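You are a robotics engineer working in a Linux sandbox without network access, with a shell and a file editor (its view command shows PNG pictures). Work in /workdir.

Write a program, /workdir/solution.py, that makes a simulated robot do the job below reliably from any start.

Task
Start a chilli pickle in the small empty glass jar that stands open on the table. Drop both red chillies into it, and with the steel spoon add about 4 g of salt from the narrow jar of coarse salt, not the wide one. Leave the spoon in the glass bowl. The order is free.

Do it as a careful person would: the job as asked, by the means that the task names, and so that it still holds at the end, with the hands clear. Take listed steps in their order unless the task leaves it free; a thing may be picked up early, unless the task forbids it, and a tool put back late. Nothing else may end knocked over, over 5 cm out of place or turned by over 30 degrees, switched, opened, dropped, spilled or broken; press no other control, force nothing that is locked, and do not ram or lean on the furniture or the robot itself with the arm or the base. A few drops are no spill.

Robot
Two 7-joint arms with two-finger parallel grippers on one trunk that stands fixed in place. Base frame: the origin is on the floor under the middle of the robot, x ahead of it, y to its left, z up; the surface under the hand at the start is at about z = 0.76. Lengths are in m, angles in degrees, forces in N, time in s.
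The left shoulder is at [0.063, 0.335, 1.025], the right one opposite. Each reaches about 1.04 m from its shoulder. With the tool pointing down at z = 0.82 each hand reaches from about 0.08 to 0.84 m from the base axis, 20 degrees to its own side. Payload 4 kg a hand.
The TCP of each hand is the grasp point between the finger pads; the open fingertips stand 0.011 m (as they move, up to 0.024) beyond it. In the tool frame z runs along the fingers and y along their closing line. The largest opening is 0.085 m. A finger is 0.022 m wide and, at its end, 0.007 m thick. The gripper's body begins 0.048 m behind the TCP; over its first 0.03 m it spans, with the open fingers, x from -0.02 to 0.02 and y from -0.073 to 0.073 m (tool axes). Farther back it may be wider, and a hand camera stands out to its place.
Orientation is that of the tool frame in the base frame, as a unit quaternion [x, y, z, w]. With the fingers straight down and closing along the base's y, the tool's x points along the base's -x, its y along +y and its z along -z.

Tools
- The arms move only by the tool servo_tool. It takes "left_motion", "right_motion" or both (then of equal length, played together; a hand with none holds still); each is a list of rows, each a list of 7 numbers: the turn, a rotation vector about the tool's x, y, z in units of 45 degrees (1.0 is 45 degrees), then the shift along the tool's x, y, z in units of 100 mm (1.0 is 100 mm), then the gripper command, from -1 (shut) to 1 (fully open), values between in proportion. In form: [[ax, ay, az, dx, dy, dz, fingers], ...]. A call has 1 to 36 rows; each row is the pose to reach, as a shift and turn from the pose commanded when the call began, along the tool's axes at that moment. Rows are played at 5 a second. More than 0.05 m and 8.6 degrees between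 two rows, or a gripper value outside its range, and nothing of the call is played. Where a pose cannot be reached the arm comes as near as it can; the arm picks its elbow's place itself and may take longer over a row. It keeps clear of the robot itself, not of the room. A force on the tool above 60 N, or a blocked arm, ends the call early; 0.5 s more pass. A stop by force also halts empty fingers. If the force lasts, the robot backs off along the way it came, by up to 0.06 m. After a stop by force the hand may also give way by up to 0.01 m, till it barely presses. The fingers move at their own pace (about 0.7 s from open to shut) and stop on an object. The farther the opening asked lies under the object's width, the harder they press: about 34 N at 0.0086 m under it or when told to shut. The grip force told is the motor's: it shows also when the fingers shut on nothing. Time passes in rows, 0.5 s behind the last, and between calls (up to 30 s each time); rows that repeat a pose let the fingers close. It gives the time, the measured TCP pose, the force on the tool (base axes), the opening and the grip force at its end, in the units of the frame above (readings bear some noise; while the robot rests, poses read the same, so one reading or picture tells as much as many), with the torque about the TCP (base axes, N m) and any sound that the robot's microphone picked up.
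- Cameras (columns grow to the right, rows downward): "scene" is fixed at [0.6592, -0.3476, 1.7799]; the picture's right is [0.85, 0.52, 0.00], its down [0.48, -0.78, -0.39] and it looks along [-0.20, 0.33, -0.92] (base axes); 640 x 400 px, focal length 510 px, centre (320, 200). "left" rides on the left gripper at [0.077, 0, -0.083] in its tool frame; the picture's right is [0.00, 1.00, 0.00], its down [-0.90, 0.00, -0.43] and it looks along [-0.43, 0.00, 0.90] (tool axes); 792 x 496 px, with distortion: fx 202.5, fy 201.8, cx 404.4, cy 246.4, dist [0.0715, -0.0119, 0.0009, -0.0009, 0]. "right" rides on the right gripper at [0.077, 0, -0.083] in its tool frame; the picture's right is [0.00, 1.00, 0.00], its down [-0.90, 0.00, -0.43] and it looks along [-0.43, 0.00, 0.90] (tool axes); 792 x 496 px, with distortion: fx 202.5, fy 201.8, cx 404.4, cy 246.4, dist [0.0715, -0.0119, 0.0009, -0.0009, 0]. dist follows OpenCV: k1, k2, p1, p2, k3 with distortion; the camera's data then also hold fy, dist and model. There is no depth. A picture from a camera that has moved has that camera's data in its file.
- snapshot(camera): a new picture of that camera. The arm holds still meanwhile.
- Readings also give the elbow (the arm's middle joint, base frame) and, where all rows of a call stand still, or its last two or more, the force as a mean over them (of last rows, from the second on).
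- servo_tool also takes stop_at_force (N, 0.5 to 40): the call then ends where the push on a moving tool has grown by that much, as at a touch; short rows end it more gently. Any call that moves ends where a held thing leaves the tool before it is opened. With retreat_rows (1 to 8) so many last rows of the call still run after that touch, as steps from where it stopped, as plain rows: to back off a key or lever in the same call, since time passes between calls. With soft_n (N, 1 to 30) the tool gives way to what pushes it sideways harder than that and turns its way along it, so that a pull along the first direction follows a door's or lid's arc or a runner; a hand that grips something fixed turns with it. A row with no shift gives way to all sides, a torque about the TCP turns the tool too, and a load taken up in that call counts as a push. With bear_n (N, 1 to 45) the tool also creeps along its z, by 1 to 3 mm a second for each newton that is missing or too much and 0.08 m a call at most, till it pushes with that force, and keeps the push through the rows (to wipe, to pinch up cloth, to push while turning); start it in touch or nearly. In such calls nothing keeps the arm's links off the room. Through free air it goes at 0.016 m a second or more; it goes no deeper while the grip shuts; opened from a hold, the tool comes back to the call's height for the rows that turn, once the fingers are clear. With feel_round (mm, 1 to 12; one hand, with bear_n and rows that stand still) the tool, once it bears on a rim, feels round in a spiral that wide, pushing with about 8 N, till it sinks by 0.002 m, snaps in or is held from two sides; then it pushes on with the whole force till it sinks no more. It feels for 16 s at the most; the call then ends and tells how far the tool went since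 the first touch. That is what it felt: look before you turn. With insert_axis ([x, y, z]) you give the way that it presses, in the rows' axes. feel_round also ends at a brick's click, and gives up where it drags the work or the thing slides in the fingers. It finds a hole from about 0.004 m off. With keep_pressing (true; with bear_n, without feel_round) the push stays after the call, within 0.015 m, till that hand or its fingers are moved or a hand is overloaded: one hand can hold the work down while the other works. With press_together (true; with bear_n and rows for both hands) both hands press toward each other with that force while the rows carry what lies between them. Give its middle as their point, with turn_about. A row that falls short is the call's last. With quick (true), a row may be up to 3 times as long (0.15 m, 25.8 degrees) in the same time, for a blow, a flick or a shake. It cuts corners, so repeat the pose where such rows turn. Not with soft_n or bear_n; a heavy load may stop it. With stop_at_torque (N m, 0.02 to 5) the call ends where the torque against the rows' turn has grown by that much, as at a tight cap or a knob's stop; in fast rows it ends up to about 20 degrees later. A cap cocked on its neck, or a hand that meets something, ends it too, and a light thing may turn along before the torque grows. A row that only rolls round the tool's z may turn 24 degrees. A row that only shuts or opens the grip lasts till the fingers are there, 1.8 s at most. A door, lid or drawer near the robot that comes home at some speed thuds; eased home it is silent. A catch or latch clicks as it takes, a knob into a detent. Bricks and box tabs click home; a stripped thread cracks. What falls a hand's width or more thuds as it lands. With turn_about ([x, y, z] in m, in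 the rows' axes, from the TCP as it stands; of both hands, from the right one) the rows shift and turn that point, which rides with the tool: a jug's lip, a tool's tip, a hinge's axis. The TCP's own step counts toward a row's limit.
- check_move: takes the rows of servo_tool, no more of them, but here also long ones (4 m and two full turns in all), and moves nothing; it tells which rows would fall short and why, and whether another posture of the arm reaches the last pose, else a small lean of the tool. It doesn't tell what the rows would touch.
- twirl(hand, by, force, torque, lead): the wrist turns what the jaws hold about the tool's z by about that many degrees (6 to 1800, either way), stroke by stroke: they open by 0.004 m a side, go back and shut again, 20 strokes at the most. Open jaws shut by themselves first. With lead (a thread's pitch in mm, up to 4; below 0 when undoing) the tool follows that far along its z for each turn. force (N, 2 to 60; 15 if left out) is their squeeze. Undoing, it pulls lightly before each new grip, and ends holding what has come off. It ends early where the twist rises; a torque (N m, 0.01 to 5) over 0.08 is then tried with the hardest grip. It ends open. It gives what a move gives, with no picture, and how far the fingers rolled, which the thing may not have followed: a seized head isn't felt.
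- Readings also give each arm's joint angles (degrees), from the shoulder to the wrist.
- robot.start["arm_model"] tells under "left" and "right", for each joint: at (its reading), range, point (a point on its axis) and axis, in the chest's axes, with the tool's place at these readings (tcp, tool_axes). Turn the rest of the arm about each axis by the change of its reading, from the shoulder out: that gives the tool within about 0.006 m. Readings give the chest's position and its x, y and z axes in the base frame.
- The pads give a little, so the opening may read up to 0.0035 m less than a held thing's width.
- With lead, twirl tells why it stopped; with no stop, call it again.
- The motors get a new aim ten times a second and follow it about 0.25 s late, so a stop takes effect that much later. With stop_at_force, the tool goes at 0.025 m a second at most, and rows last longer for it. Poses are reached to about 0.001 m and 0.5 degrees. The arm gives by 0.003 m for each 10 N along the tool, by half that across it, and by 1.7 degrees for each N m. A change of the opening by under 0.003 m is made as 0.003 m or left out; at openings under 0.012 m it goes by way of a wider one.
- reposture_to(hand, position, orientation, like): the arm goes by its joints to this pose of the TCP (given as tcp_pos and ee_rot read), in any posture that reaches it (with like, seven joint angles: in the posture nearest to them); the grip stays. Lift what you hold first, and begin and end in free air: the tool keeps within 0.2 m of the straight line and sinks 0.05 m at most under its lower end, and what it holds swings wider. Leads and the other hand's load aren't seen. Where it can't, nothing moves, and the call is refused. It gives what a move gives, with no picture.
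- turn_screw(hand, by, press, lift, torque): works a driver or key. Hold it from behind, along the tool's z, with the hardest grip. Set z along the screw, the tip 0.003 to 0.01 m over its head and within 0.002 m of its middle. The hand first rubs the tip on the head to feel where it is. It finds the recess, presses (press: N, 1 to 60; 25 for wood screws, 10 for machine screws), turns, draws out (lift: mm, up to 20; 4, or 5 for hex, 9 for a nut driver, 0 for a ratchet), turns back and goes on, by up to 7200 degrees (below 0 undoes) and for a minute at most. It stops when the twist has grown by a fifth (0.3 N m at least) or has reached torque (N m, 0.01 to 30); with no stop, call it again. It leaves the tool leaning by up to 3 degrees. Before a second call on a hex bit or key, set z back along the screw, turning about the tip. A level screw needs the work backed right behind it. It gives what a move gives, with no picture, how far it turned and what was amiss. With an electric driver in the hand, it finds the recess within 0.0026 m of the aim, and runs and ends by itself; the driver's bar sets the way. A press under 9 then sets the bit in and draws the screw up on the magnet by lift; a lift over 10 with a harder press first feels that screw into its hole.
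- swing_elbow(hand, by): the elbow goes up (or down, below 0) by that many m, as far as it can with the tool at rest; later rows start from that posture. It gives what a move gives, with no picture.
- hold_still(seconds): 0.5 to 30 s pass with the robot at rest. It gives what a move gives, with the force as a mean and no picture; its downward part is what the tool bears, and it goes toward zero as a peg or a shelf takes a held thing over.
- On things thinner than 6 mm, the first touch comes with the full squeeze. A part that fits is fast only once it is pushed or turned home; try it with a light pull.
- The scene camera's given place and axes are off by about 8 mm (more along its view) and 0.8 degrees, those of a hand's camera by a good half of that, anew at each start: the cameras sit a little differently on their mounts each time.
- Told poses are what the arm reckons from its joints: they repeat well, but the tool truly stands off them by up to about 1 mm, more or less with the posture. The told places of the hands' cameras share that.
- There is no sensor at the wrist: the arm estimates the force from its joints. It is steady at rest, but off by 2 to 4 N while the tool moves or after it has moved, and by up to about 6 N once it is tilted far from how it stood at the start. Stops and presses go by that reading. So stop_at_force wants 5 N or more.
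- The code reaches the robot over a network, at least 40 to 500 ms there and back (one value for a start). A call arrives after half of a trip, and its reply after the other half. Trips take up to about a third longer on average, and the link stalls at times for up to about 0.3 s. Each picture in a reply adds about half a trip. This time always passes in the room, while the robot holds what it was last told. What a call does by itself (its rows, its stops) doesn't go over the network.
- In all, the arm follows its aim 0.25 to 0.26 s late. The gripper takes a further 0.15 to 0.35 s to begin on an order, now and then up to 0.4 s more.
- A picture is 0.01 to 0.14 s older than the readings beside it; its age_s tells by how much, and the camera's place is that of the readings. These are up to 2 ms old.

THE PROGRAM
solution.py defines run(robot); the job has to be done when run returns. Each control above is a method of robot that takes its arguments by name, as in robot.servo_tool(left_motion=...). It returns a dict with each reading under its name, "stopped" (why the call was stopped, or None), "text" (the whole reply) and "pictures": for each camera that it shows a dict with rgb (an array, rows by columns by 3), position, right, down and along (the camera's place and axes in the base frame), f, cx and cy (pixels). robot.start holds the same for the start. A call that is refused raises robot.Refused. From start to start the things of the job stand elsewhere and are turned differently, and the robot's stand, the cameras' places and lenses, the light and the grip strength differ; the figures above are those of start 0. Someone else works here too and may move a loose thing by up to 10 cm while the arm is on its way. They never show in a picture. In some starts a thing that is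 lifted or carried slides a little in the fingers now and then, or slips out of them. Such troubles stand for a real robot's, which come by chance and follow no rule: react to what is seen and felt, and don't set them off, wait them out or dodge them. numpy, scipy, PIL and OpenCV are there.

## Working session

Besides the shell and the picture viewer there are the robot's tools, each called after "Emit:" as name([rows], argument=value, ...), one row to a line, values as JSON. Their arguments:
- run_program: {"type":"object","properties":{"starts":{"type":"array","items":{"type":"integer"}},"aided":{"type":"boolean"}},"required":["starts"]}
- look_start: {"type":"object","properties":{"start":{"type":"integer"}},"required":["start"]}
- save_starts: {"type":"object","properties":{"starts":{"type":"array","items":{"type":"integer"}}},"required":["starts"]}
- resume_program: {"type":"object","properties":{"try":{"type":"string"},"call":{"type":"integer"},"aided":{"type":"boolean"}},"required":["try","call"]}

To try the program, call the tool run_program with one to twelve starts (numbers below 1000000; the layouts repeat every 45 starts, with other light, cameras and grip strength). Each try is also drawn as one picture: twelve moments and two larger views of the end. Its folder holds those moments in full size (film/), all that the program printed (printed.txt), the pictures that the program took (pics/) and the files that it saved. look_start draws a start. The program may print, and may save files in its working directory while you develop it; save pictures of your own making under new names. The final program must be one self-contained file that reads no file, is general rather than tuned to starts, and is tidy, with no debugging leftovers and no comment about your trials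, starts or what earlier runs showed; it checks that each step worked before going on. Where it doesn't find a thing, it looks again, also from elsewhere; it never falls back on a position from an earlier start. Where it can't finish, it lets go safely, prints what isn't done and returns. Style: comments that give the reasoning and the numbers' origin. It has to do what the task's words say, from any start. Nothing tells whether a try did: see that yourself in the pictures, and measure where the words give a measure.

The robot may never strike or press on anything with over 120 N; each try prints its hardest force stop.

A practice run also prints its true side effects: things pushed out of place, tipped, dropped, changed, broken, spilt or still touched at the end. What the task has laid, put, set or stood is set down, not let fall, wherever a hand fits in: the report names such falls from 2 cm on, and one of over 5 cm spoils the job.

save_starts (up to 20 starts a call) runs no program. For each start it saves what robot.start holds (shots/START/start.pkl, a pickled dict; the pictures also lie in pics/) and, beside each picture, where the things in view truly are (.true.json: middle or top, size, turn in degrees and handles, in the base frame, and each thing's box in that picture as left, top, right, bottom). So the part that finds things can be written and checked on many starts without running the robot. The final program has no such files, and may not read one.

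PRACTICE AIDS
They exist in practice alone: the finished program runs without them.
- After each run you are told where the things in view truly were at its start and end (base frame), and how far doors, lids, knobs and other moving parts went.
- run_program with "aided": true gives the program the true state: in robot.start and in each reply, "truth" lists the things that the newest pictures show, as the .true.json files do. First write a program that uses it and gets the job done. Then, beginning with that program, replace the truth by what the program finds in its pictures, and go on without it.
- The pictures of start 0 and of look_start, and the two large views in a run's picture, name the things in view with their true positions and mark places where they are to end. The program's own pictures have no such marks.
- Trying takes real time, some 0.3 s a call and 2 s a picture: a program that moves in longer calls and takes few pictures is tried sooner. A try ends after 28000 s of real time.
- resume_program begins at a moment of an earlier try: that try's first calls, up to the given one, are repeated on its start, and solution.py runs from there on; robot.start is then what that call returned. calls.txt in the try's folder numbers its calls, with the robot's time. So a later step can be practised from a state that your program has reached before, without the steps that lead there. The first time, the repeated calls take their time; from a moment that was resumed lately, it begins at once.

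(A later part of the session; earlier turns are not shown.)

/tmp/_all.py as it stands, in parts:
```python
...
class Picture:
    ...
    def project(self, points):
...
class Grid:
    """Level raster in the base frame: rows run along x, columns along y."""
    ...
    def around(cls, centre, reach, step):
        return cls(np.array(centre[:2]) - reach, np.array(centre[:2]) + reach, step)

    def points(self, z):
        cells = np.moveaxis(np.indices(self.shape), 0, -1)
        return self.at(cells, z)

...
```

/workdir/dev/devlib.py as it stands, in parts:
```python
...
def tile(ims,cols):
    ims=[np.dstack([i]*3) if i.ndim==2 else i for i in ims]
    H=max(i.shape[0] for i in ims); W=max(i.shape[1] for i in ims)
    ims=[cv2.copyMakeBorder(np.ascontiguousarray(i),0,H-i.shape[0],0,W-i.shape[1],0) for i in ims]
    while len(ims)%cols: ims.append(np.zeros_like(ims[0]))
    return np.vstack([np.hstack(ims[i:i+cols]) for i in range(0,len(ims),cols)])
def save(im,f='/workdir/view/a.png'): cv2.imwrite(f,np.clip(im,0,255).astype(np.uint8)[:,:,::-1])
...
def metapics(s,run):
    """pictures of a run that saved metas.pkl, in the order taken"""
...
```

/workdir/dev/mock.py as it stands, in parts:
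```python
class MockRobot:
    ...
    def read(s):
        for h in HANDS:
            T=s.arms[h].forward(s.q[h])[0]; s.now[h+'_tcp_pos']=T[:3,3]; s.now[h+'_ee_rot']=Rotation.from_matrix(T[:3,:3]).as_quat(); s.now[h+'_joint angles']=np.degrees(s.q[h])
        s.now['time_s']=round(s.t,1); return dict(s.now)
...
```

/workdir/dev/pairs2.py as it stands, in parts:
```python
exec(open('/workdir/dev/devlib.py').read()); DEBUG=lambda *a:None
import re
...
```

Emit:
run_program(starts=[0,2,3,6,7,9,10,13], aided=true)

```text
start 0: the program ran to its end; ended at 165 s after 79 calls; force stops 0; side effects: salt jar tipped; spilled 11 ml or g; salt jar was pushed out of place; salt jar is still touched; spoon is still touched; something was spilt; picture: runs/026_start0/film.png
truly, at the start (base frame, m): chilli middle [0.407, -0.336, 0.763], turned -3.0 degrees; empty jar middle [0.629, -0.146, 0.819], turned -7.0 degrees; chilli middle [0.33, -0.187, 0.764], turned 115.0 degrees; spoon middle [0.683, 0.11, 0.8], turned 13.0 degrees; salt jar middle [0.82, 0.041, 0.821], turned 2.0 degrees; glass bowl middle [0.638, 0.108, 0.787], turned -90.0 degrees; candle middle [0.49, 0.115, 0.782], turned -90.0 degrees; ginger slice middle [0.504, -0.003, 0.773], turned -170.0 degrees; ginger slice middle [0.502, -0.002, 0.768], turned -90.0 degrees; chilli middle [0.509, -0.253, 0.764], turned -90.0 degrees; ginger slice middle [0.499, -0.031, 0.768], turned -20.0 degrees; chilli middle [0.509, -0.323, 0.763], turned -95.0 degrees; white saucer middle [0.515, -0.02, 0.769], turned -90.0 degrees; ginger slice middle [0.533, -0.01, 0.768], turned 120.0 degrees; turmeric slice middle [0.497, -0.164, 0.767], turned 50.0 degrees; turmeric slice middle [0.519, -0.147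, 0.773], turned -170.0 degrees
truly, at the end (base frame, m): chilli middle [0.407, -0.336, 0.763], turned -3.0 degrees; empty jar middle [0.629, -0.146, 0.819], turned -7.0 degrees; chilli middle [0.33, -0.187, 0.764], turned 115.0 degrees; spoon middle [0.597, -0.043, 1.022], turned -100.0 degrees; salt jar middle [0.62, 0.083, 1.01], turned -10.0 degrees; glass bowl middle [0.641, 0.111, 0.787], turned -90.0 degrees; leafy twig middle [0.634, 0.032, 0.766], turned -90.0 degrees; candle middle [0.49, 0.115, 0.782], turned -90.0 degrees; ginger slice middle [0.556, -0.007, 0.768], turned 126.0 degrees; ginger slice middle [0.527, -0.002, 0.773], turned -164.0 degrees; ginger slice middle [0.525, -0.002, 0.768], turned -84.0 degrees; white saucer middle [0.54, -0.019, 0.769], turned -84.0 degrees; ginger slice middle [0.554, -0.039, 0.767], turned 55.0 degrees; turmeric slice middle [0.502, -0.13, 0.768], turned 120.0 degrees; blue saucer middle [0.515, -0.155, 0.769], turned -90.0 degrees; ginger slice middle [0.525, -0.032, 0.768], turned -14.0 degrees

start 2: the program ran to its end; ended at 249 s after 99 calls; force stops 0; side effects: salt jar tipped; spilled 6 ml or g; salt jar was pushed out of place; salt jar is still touched; spoon is still touched; something was spilt; picture: runs/026_start2/film.png
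truly, at the start (base frame, m): chilli middle [0.373, -0.046, 0.763], turned -18.0 degrees; empty jar middle [0.686, -0.063, 0.819], turned 106.0 degrees; chilli middle [0.266, -0.33, 0.764], turned -121.0 degrees; spoon middle [0.683, 0.11, 0.8], turned 13.0 degrees; salt jar middle [0.926, 0.122, 0.821], turned 40.0 degrees; glass bowl middle [0.638, 0.108, 0.787], turned -90.0 degrees; candle middle [0.49, 0.115, 0.782], turned -90.0 degrees; turmeric slice middle [0.519, -0.147, 0.773], turned -170.0 degrees; turmeric slice middle [0.497, -0.164, 0.767], turned 50.0 degrees; turmeric slice middle [0.502, -0.13, 0.768], turned 120.0 degrees; turmeric slice middle [0.517, -0.15, 0.768], turned -90.0 degrees; ginger slice middle [0.504, -0.002, 0.773], turned -170.0 degrees; blue saucer middle [0.515, -0.155, 0.769], turned -90.0 degrees; turmeric slice middle [0.526, -0.172, 0.769], turned -20.0 degrees; ginger slice middle [0.502, -0.002, 0.768], turned -90.0 degrees; chilli middle [0.509, -0.253, 0.764], turned -90.0 degrees
truly, at the end (base frame, m): chilli middle [0.373, -0.046, 0.763], turned -18.0 degrees; empty jar middle [0.686, -0.063, 0.819], turned 106.0 degrees; chilli middle [0.266, -0.33, 0.764], turned -121.0 degrees; spoon middle [0.683, -0.044, 1.021], turned -98.0 degrees; salt jar middle [0.703, 0.084, 1.008], turned -3.0 degrees; glass bowl middle [0.64, 0.11, 0.787], turned -91.0 degrees; leafy twig middle [0.634, 0.032, 0.766], turned -90.0 degrees; red pepper spike middle [0.745, -0.249, 0.77], turned -90.0 degrees; turmeric slice middle [0.519, -0.147, 0.773], turned -170.0 degrees; turmeric slice middle [0.526, -0.172, 0.769], turned -20.0 degrees; blue saucer middle [0.515, -0.155, 0.769], turned -90.0 degrees; ginger slice middle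 [0.533, -0.01, 0.768], turned 120.0 degrees; ginger slice middle [0.527, -0.041, 0.767], turned 50.0 degrees; candle middle [0.49, 0.115, 0.782], turned -90.0 degrees; turmeric slice middle [0.497, -0.164, 0.767], turned 50.0 degrees; ginger slice middle [0.507, -0.004, 0.773], turned -169.0 degrees
Trying again: the salt jar slipped out of the left hand.

start 3: the program ran to its end; ended at 186 s after 87 calls; force stops 0; side effects: salt jar tipped; spilled 7 ml or g; salt jar was pushed out of place; salt jar is still touched; spoon is still touched; something was spilt; picture: runs/026_start3/film.png
truly, at the start (base frame, m): chilli middle [0.395, -0.054, 0.763], turned 85.0 degrees; empty jar middle [0.633, -0.161, 0.819], turned -79.0 degrees; chilli middle [0.263, -0.256, 0.764], turned -55.0 degrees; spoon middle [0.683, 0.16, 0.8], turned 13.0 degrees; salt jar middle [0.83, 0.035, 0.821], turned -155.0 degrees; glass bowl middle [0.638, 0.158, 0.787], turned -90.0 degrees; candle middle [0.49, 0.165, 0.782], turned -90.0 degrees; chilli middle [0.509, -0.203, 0.764], turned -90.0 degrees; chilli middle [0.509, -0.273, 0.763], turned -95.0 degrees; chilli middle [0.508, -0.335, 0.763], turned -89.0 degrees; ginger slice middle [0.504, 0.047, 0.773], turned -170.0 degrees; turmeric slice middle [0.497, -0.114, 0.767], turned 50.0 degrees; ginger slice middle [0.502, 0.048, 0.768], turned -90.0 degrees; turmeric slice middle [0.526, -0.122, 0.769], turned -20.0 degrees; turmeric slice middle [0.519, -0.097, 0.773], turned -170.0 degrees; ginger slice middle [0.499, 0.019, 0.768], turned -20.0 degrees
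truly, at the end (base frame, m): chilli middle [0.395, -0.054, 0.763], turned 85.0 degrees; empty jar middle [0.633, -0.161, 0.819], turned -79.0 degrees; chilli middle [0.263, -0.256, 0.764], turned -55.0 degrees; spoon middle [0.685, -0.044, 1.021], turned -98.0 degrees; salt jar middle [0.701, 0.083, 1.01], turned 176.0 degrees; glass bowl middle [0.639, 0.159, 0.787], turned -90.0 degrees; leafy twig middle [0.634, 0.082, 0.766], turned -90.0 degrees; red pepper spike middle [0.745, -0.2, 0.77], turned -90.0 degrees; ginger slice middle [0.533, 0.04, 0.768], turned 120.0 degrees; turmeric slice middle [0.526, -0.122, 0.769], turned -20.0 degrees; turmeric slice middle [0.519, -0.097, 0.773], turned -170.0 degrees; turmeric slice middle [0.517, -0.1, 0.768], turned -90.0 degrees; ginger slice middle [0.527, 0.009, 0.767], turned 50.0 degrees; blue saucer middle [0.515, -0.105, 0.769], turned -90.0 degrees; white saucer middle [0.515, 0.03, 0.769], turned -90.0 degrees; ginger slice middle [0.495, 0.048, 0.773], turned -172.0 degrees

start 6: the program ran to its end; ended at 191 s after 81 calls; force stops 0; side effects: salt jar tipped; spilled 8 ml or g; salt jar was pushed out of place; salt jar is still touched; spoon is still touched; something was spilt; picture: runs/026_start6/film.png
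truly, at the start (base frame, m): chilli middle [0.272, -0.059, 0.763], turned 114.0 degrees; empty jar middle [0.783, -0.034, 0.819], turned 82.0 degrees; chilli middle [0.304, -0.275, 0.764], turned 122.0 degrees; spoon middle [0.683, 0.11, 0.8], turned 13.0 degrees; salt jar middle [0.954, 0.12, 0.821], turned -77.0 degrees; glass bowl middle [0.638, 0.108, 0.787], turned -90.0 degrees; candle middle [0.49, 0.115, 0.782], turned -90.0 degrees; lemon wedge middle [0.521, 0.331, 0.77], turned -85.0 degrees; ginger slice middle [0.504, -0.003, 0.773], turned -170.0 degrees; lemon wedge middle [0.552, 0.331, 0.771], turned -88.0 degrees; ginger slice middle [0.502, -0.002, 0.768], turned -90.0 degrees; lemon wedge middle [0.582, 0.331, 0.77], turned -100.0 degrees; lemon wedge middle [0.522, 0.377, 0.77], turned -98.0 degrees; ginger slice middle [0.533, -0.01, 0.768], turned 120.0 degrees; steel plate middle [0.54, 0.355, 0.77], turned -90.0 degrees; white saucer middle [0.515, -0.02, 0.769], turned -90.0 degrees
truly, at the end (base frame, m): chilli middle [0.272, -0.059, 0.763], turned 114.0 degrees; empty jar middle [0.783, -0.034, 0.819], turned 82.0 degrees; chilli middle [0.304, -0.275, 0.764], turned 122.0 degrees; spoon middle [0.682, -0.045, 1.021], turned -98.0 degrees; salt jar middle [0.7, 0.082, 1.008], turned -135.0 degrees; glass bowl middle [0.638, 0.109, 0.787], turned -90.0 degrees; leafy twig middle [0.634, 0.032, 0.766], turned -90.0 degrees; red pepper spike middle [0.744, -0.25, 0.77], turned -90.0 degrees; ginger slice middle [0.533, -0.01, 0.768], turned 120.0 degrees; candle middle [0.49, 0.115, 0.782], turned -90.0 degrees; ginger slice middle [0.527, -0.041, 0.767], turned 50.0 degrees; blue saucer middle [0.515, -0.155, 0.769], turned -90.0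 degrees; turmeric slice middle [0.502, -0.13, 0.768], turned 120.0 degrees; ginger slice middle [0.504, -0.003, 0.773], turned -170.0 degrees; white saucer middle [0.515, -0.02, 0.769], turned -90.0 degrees; ginger slice middle [0.502, -0.002, 0.768], turned -90.0 degrees

start 7: the program ran to its end; ended at 207 s after 90 calls; force stops 0; side effects: salt jar tipped; spilled 9 ml or g; salt jar was pushed out of place; salt jar is still touched; spoon is still touched; something was spilt; picture: runs/026_start7/film.png
truly, at the start (base frame, m): chilli middle [0.316, -0.014, 0.763], turned -58.0 degrees; empty jar middle [0.849, -0.075, 0.819], turned -19.0 degrees; chilli middle [0.287, -0.255, 0.764], turned 92.0 degrees; spoon middle [0.683, 0.11, 0.8], turned 13.0 degrees; salt jar middle [0.904, 0.263, 0.821], turned 176.0 degrees; glass bowl middle [0.638, 0.108, 0.787], turned -90.0 degrees; turmeric slice middle [0.497, -0.164, 0.767], turned 50.0 degrees; turmeric slice middle [0.519, -0.147, 0.773], turned -170.0 degrees; turmeric slice middle [0.502, -0.13, 0.768], turned 120.0 degrees; turmeric slice middle [0.526, -0.172, 0.769], turned -20.0 degrees; turmeric slice middle [0.517, -0.15, 0.768], turned -90.0 degrees; blue saucer middle [0.515, -0.155, 0.769], turned -90.0 degrees; chilli middle [0.509, -0.253, 0.764], turned -90.0 degrees; chilli middle [0.509, -0.323, 0.763], turned -95.0 degrees; ginger slice middle [0.499, -0.031, 0.768], turned -20.0 degrees; ginger slice middle [0.527, -0.041, 0.767], turned 50.0 degrees
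truly, at the end (base frame, m): chilli middle [0.316, -0.014, 0.763], turned -58.0 degrees; empty jar middle [0.849, -0.075, 0.819], turned -19.0 degrees; chilli middle [0.287, -0.255, 0.764], turned 92.0 degrees; spoon middle [0.696, 0.034, 1.022], turned -91.0 degrees; salt jar middle [0.699, 0.162, 1.008], turned 139.0 degrees; glass bowl middle [0.64, 0.111, 0.787], turned -90.0 degrees; leafy twig middle [0.634, 0.032, 0.766], turned -90.0 degrees; lemon wedge middle [0.582, 0.332, 0.77], turned -100.0 degrees; ginger slice middle [0.533, -0.01, 0.768], turned 120.0 degrees; candle middle [0.49, 0.115, 0.782], turned -90.0 degrees; ginger slice middle [0.527, -0.041, 0.767], turned 50.0 degrees; lemon wedge middle [0.552, 0.331, 0.771], turned -88.0 degrees; white saucer middle [0.515, -0.02, 0.769], turned -90.0 degrees; ginger slice middle [0.504, -0.002, 0.773], turned -170.0 degrees; steel bowl middle [0.83, 0.395, 0.815], turned -90.0 degrees; clay cup middle [0.725, 0.405, 0.78], turned -90.0 degrees

start 9: the program ran to its end; ended at 186 s after 80 calls; force stops 0; side effects: salt jar tipped; spilled 10 ml or g; salt jar was pushed out of place; salt jar is still touched; spoon is still touched; something was spilt; picture: runs/026_start9/film.png
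truly, at the start (base frame, m): chilli middle [0.29, -0.145, 0.763], turned -90.0 degrees; empty jar middle [0.819, 0.101, 0.819], turned -75.0 degrees; chilli middle [0.351, -0.072, 0.764], turned 135.0 degrees; spoon middle [0.683, 0.21, 0.8], turned 13.0 degrees; salt jar middle [0.81, 0.363, 0.821], turned 168.0 degrees; glass bowl middle [0.638, 0.208, 0.787], turned -90.0 degrees; turmeric slice middle [0.497, -0.064, 0.767], turned 50.0 degrees; turmeric slice middle [0.519, -0.047, 0.773], turned -170.0 degrees; turmeric slice middle [0.526, -0.072, 0.769], turned -20.0 degrees; chilli middle [0.509, -0.153, 0.764], turned -90.0 degrees; blue saucer middle [0.515, -0.055, 0.769], turned -90.0 degrees; turmeric slice middle [0.517, -0.05, 0.768], turned -90.0 degrees; turmeric slice middle [0.502, -0.03, 0.768], turned 120.0 degrees; chilli middle [0.509, -0.223, 0.763], turned -95.0 degrees; ginger slice middle [0.499, 0.069, 0.768], turned -20.0 degrees; ginger slice middle [0.527, 0.059, 0.767], turned 50.0 degrees
truly, at the end (base frame, m): chilli middle [0.29, -0.145, 0.763], turned -90.0 degrees; empty jar middle [0.819, 0.101, 0.819], turned -75.0 degrees; chilli middle [0.351, -0.072, 0.764], turned 135.0 degrees; spoon middle [0.613, 0.034, 1.022], turned -92.0 degrees; salt jar middle [0.619, 0.162, 1.009], turned 151.0 degrees; glass bowl middle [0.64, 0.211, 0.787], turned -90.0 degrees; leafy twig middle [0.634, 0.132, 0.766], turned -90.0 degrees; candle middle [0.49, 0.215, 0.782], turned -90.0 degrees; ginger slice middle [0.533, 0.09, 0.768], turned 120.0 degrees; ginger slice middle [0.504, 0.098, 0.773], turned -170.0 degrees; turmeric slice middle [0.519, -0.047, 0.773], turned -170.0 degrees; ginger slice middle [0.502, 0.098, 0.768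], turned -90.0 degrees; white saucer middle [0.515, 0.08, 0.769], turned -90.0 degrees; turmeric slice middle [0.517, -0.05, 0.768], turned -90.0 degrees; ginger slice middle [0.527, 0.059, 0.767], turned 50.0 degrees; blue saucer middle [0.515, -0.055, 0.769], turned -90.0 degrees

start 10: the program ran to its end; ended at 188 s after 79 calls; force stops 0; side effects: salt jar tipped; spilled 9 ml or g; salt jar was pushed out of place; salt jar is still touched; spoon is still touched; something was spilt; picture: runs/026_start10/film.png
truly, at the start (base frame, m): chilli middle [0.347, -0.091, 0.763], turned -120.0 degrees; empty jar middle [0.638, -0.052, 0.819], turned 21.0 degrees; chilli middle [0.331, -0.254, 0.764], turned 32.0 degrees; spoon middle [0.683, 0.16, 0.8], turned 13.0 degrees; salt jar middle [0.939, 0.022, 0.821], turned 110.0 degrees; glass bowl middle [0.638, 0.158, 0.787], turned -90.0 degrees; candle middle [0.49, 0.165, 0.782], turned -90.0 degrees; ginger slice middle [0.504, 0.047, 0.773], turned -170.0 degrees; ginger slice middle [0.502, 0.048, 0.768], turned -90.0 degrees; ginger slice middle [0.499, 0.019, 0.768], turned -20.0 degrees; white saucer middle [0.515, 0.03, 0.769], turned -90.0 degrees; ginger slice middle [0.533, 0.04, 0.768], turned 120.0 degrees; ginger slice middle [0.527, 0.009, 0.767], turned 50.0 degrees
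truly, at the end (base frame, m): chilli middle [0.347, -0.091, 0.763], turned -120.0 degrees; empty jar middle [0.638, -0.052, 0.819], turned 21.0 degrees; chilli middle [0.331, -0.254, 0.764], turned 32.0 degrees; spoon middle [0.599, -0.043, 1.021], turned -100.0 degrees; salt jar middle [0.621, 0.083, 1.008], turned 84.0 degrees; glass bowl middle [0.642, 0.16, 0.787], turned -91.0 degrees; leafy twig middle [0.634, 0.082, 0.766], turned -90.0 degrees; ginger slice middle [0.533, 0.04, 0.768], turned 120.0 degrees; ginger slice middle [0.504, 0.047, 0.773], turned -170.0 degrees; turmeric slice middle [0.519, -0.097, 0.773], turned -170.0 degrees; turmeric slice middle [0.526, -0.122, 0.769], turned -20.0 degrees; white saucer middle [0.515, 0.03, 0.769], turned -90.0 degrees; ginger slice middle [0.527, 0.009, 0.767], turned 50.0 degrees; ginger slice middle [0.502, 0.048, 0.768], turned -90.0 degrees; candle middle [0.49, 0.165, 0.782], turned -90.0 degrees; turmeric slice middle [0.517, -0.1, 0.768], turned -90.0 degrees

start 13: the program ran to its end; ended at 191 s after 80 calls; force stops 0; side effects: salt jar tipped; spilled 10 ml or g; salt jar was pushed out of place; salt jar is still touched; spoon is still touched; something was spilt; picture: runs/026_start13/film.png
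truly, at the start (base frame, m): chilli middle [0.24, -0.205, 0.763], turned 161.0 degrees; empty jar middle [0.878, 0.015, 0.819], turned -70.0 degrees; chilli middle [0.406, -0.355, 0.764], turned -51.0 degrees; spoon middle [0.683, 0.16, 0.8], turned 13.0 degrees; salt jar middle [0.8, 0.282, 0.821], turned -108.0 degrees; glass bowl middle [0.638, 0.158, 0.787], turned -90.0 degrees; candle middle [0.49, 0.165, 0.782], turned -90.0 degrees; ginger slice middle [0.504, 0.047, 0.773], turned -170.0 degrees; ginger slice middle [0.502, 0.048, 0.768], turned -90.0 degrees; ginger slice middle [0.499, 0.019, 0.768], turned -20.0 degrees; ginger slice middle [0.533, 0.04, 0.768], turned 120.0 degrees; white saucer middle [0.515, 0.03, 0.769], turned -90.0 degrees; ginger slice middle [0.527, 0.009, 0.767], turned 50.0 degrees; leafy twig middle [0.634, 0.082, 0.766], turned -90.0 degrees; lemon wedge middle [0.521, 0.381, 0.77], turned -85.0 degrees; lemon wedge middle [0.552, 0.381, 0.771], turned -88.0 degrees
truly, at the end (base frame, m): chilli middle [0.24, -0.205, 0.763], turned 161.0 degrees; empty jar middle [0.878, 0.015, 0.819], turned -70.0 degrees; chilli middle [0.406, -0.355, 0.764], turned -51.0 degrees; spoon middle [0.683, -0.045, 1.021], turned -98.0 degrees; salt jar middle [0.7, 0.082, 1.008], turned -175.0 degrees; glass bowl middle [0.64, 0.16, 0.787], turned -90.0 degrees; leafy twig middle [0.634, 0.082, 0.766], turned -90.0 degrees; red pepper spike middle [0.745, -0.2, 0.77], turned -90.0 degrees; ginger slice middle [0.533, 0.04, 0.768], turned 120.0 degrees; turmeric slice middle [0.519, -0.097, 0.773], turned -170.0 degrees; turmeric slice middle [0.526, -0.122, 0.769], turned -20.0 degrees; ginger slice middle [0.527, 0.009, 0.767], turned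 50.0 degrees; turmeric slice middle [0.517, -0.1, 0.768], turned -90.0 degrees; ginger slice middle [0.504, 0.047, 0.773], turned -170.0 degrees; blue saucer middle [0.515, -0.105, 0.769], turned -90.0 degrees; white saucer middle [0.515, 0.03, 0.769], turned -90.0 degrees
```

```bash
cd /workdir; for s in 0 2 3 6 7 9 10 13; do echo $s $(grep -E "SPOT|LOAD|no view" runs/026_start$s/log.txt | cut -c1-60 | sed 's/   LOAD//'); done
cat > /tmp/v3.py <<'E'
exec(open('/workdir/dev/devlib.py').read())
ims=[]
for s in map(int,sys.argv[1:]):
    P=[p for p in metapics(s,'026') if p.tag=='spill']
    for p in P[::2] if len(P)==4 else P:
        g=Grid.around(p.m['places']['spot'],0.085,0.0002); px=p.project(g.points(0.762)).astype(np.float32)
        im=cv2.remap(p.rgb,px,None,cv2.INTER_LANCZOS4).astype(np.float32)
        im=np.ascontiguousarray(np.clip(im/np.percentile(im[...,0],99.7)*245,0,255).astype(np.uint8)); cv2.putText(im,'%d:%d'%(s,p.k),(5,20),0,0.6,(255,255,0),2); ims.append(im)
save(tile(ims,2))
E
python3 /tmp/v3.py 0 2
```

```text
0 False 0.0 99.7 True 4.99 105.2 SPOT [ 0.458 -0.018 0.76 ] 4 False 0.0 132.6 True 4.91 138.2 SPOT [ 0.762 -0.082 0.76 ] 3 False 0.0 164.4
2 False 0.03 138.7 True 7.82 144.9 False 3.59 150.2 SPOT [ 0.578 -0.05 0.76 ] 4 False 0.02 183.7 True 2.53 190.1 True 7.33 196.4 False 3.9 202.7 SPOT [ 0.64 -0.167 0.76 ] 4 False 0.03 248.4
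3 False 0.0 98.3 True 6.8 104.2 False 2.8 108.9 True 7.37 114.3 False 2.88 119.1 True 4.98 124.3 SPOT [ 0.6 -0.05 0.76] 3 False 0.0 153.4 True 3.7 159.0 SPOT [ 0.767 -0.067 0.76 ] 4 False 0.0 185.6
6 False 0.0 111.9 True 4.69 117.6 SPOT [ 0.602 -0.046 0.76 ] 4 False 0.0 156.7 True 5.57 162.4 SPOT [ 0.66 -0.172 0.76 ] 3 False 0.0 190.3
7 False 0.0 111.8 True 6.6 117.6 False 3.07 122.7 True 5.85 128.3 SPOT [ 0.6 -0.05 0.76] 4 False 0.0 168.1 True 2.83 173.7 True 4.97 179.2 SPOT [ 0.722 -0.002 0.76 ] 4 False 0.0 207.3
9 False 0.0 103.6 True 4.96 109.2 SPOT [ 0.583 -0.008 0.76 ] 4 False 0.05 150.4 True 4.61 156.1 SPOT [ 0.712 -0.033 0.76 ] 2 False 0.04 186.2
10 False 0.0 109.2 True 6.06 115.1 SPOT [ 0.737 -0.112 0.76 ] 2 False 0.0 152.6 True 3.72 158.2 SPOT [0.787 0.012 0.76 ] 4 False 0.0 187.8
13 False 0.0 108.5 True 4.49 114.5 SPOT [ 0.6 -0.008 0.76 ] 4 False 0.0 156.5 True 4.67 162.4 SPOT [ 0.727 -0.018 0.76 ] 3 False 0.0 191.1
```

View /workdir/view/a.png

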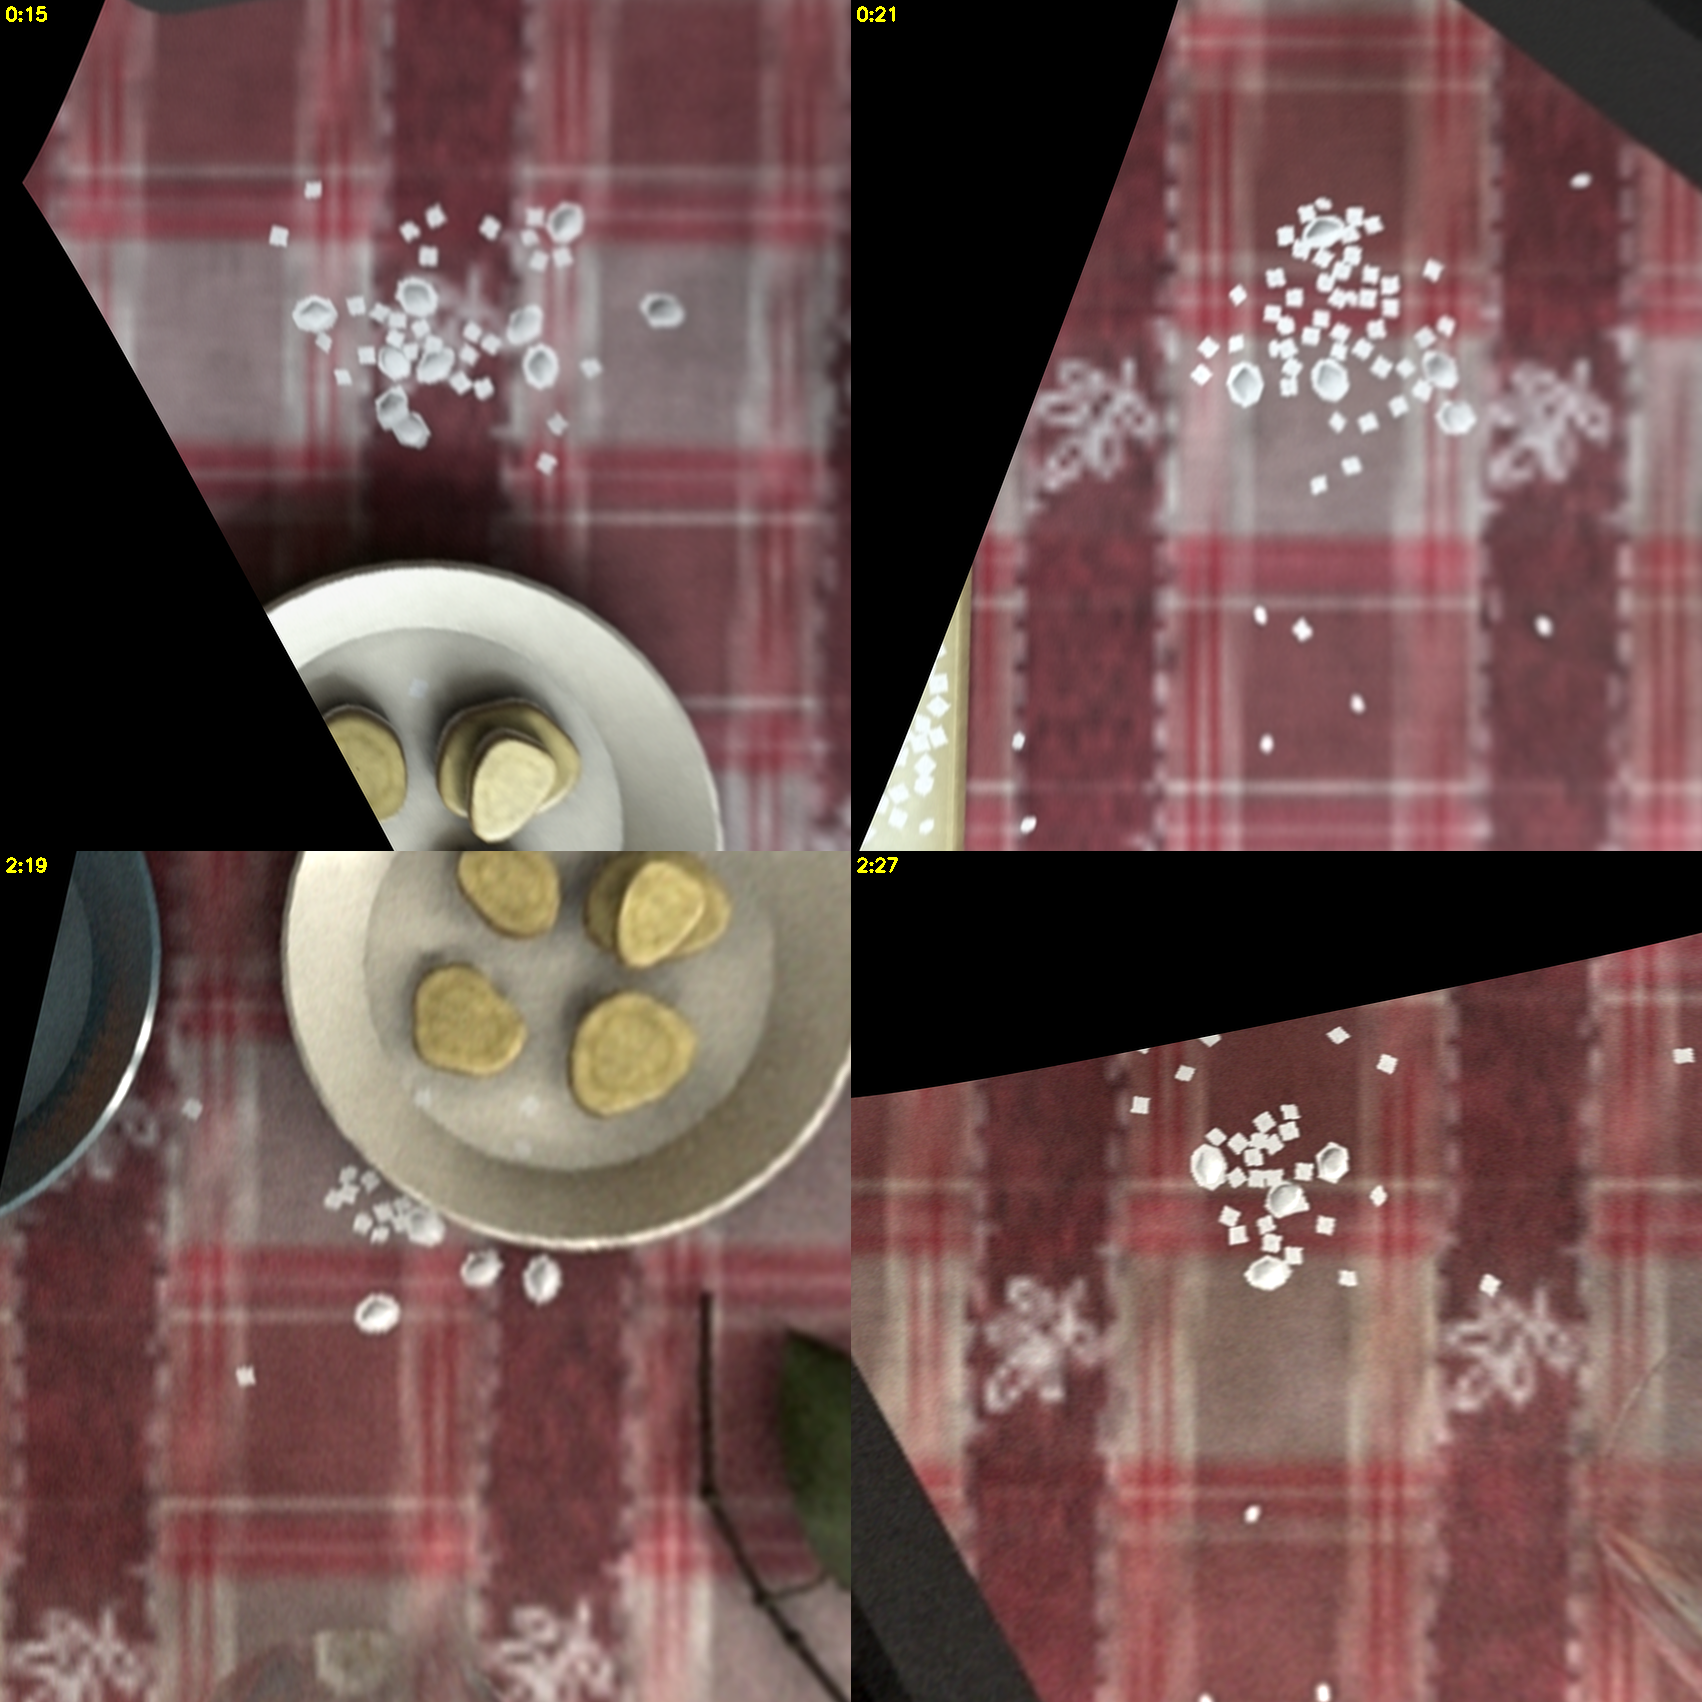

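```bash
cd /workdir && sed -i 's/P\[::2\] if/P[int(os.environ.get("H",0))::2] if/; s/0.085,0.0002/0.075,0.00016/' /tmp/v3.py && python3 /tmp/v3.py 3 6 && cp view/a.png view/b.png && python3 /tmp/v3.py 7 9 && cp view/a.png view/c.png && python3 /tmp/v3.py 10 13
```

```text
(no output)
```

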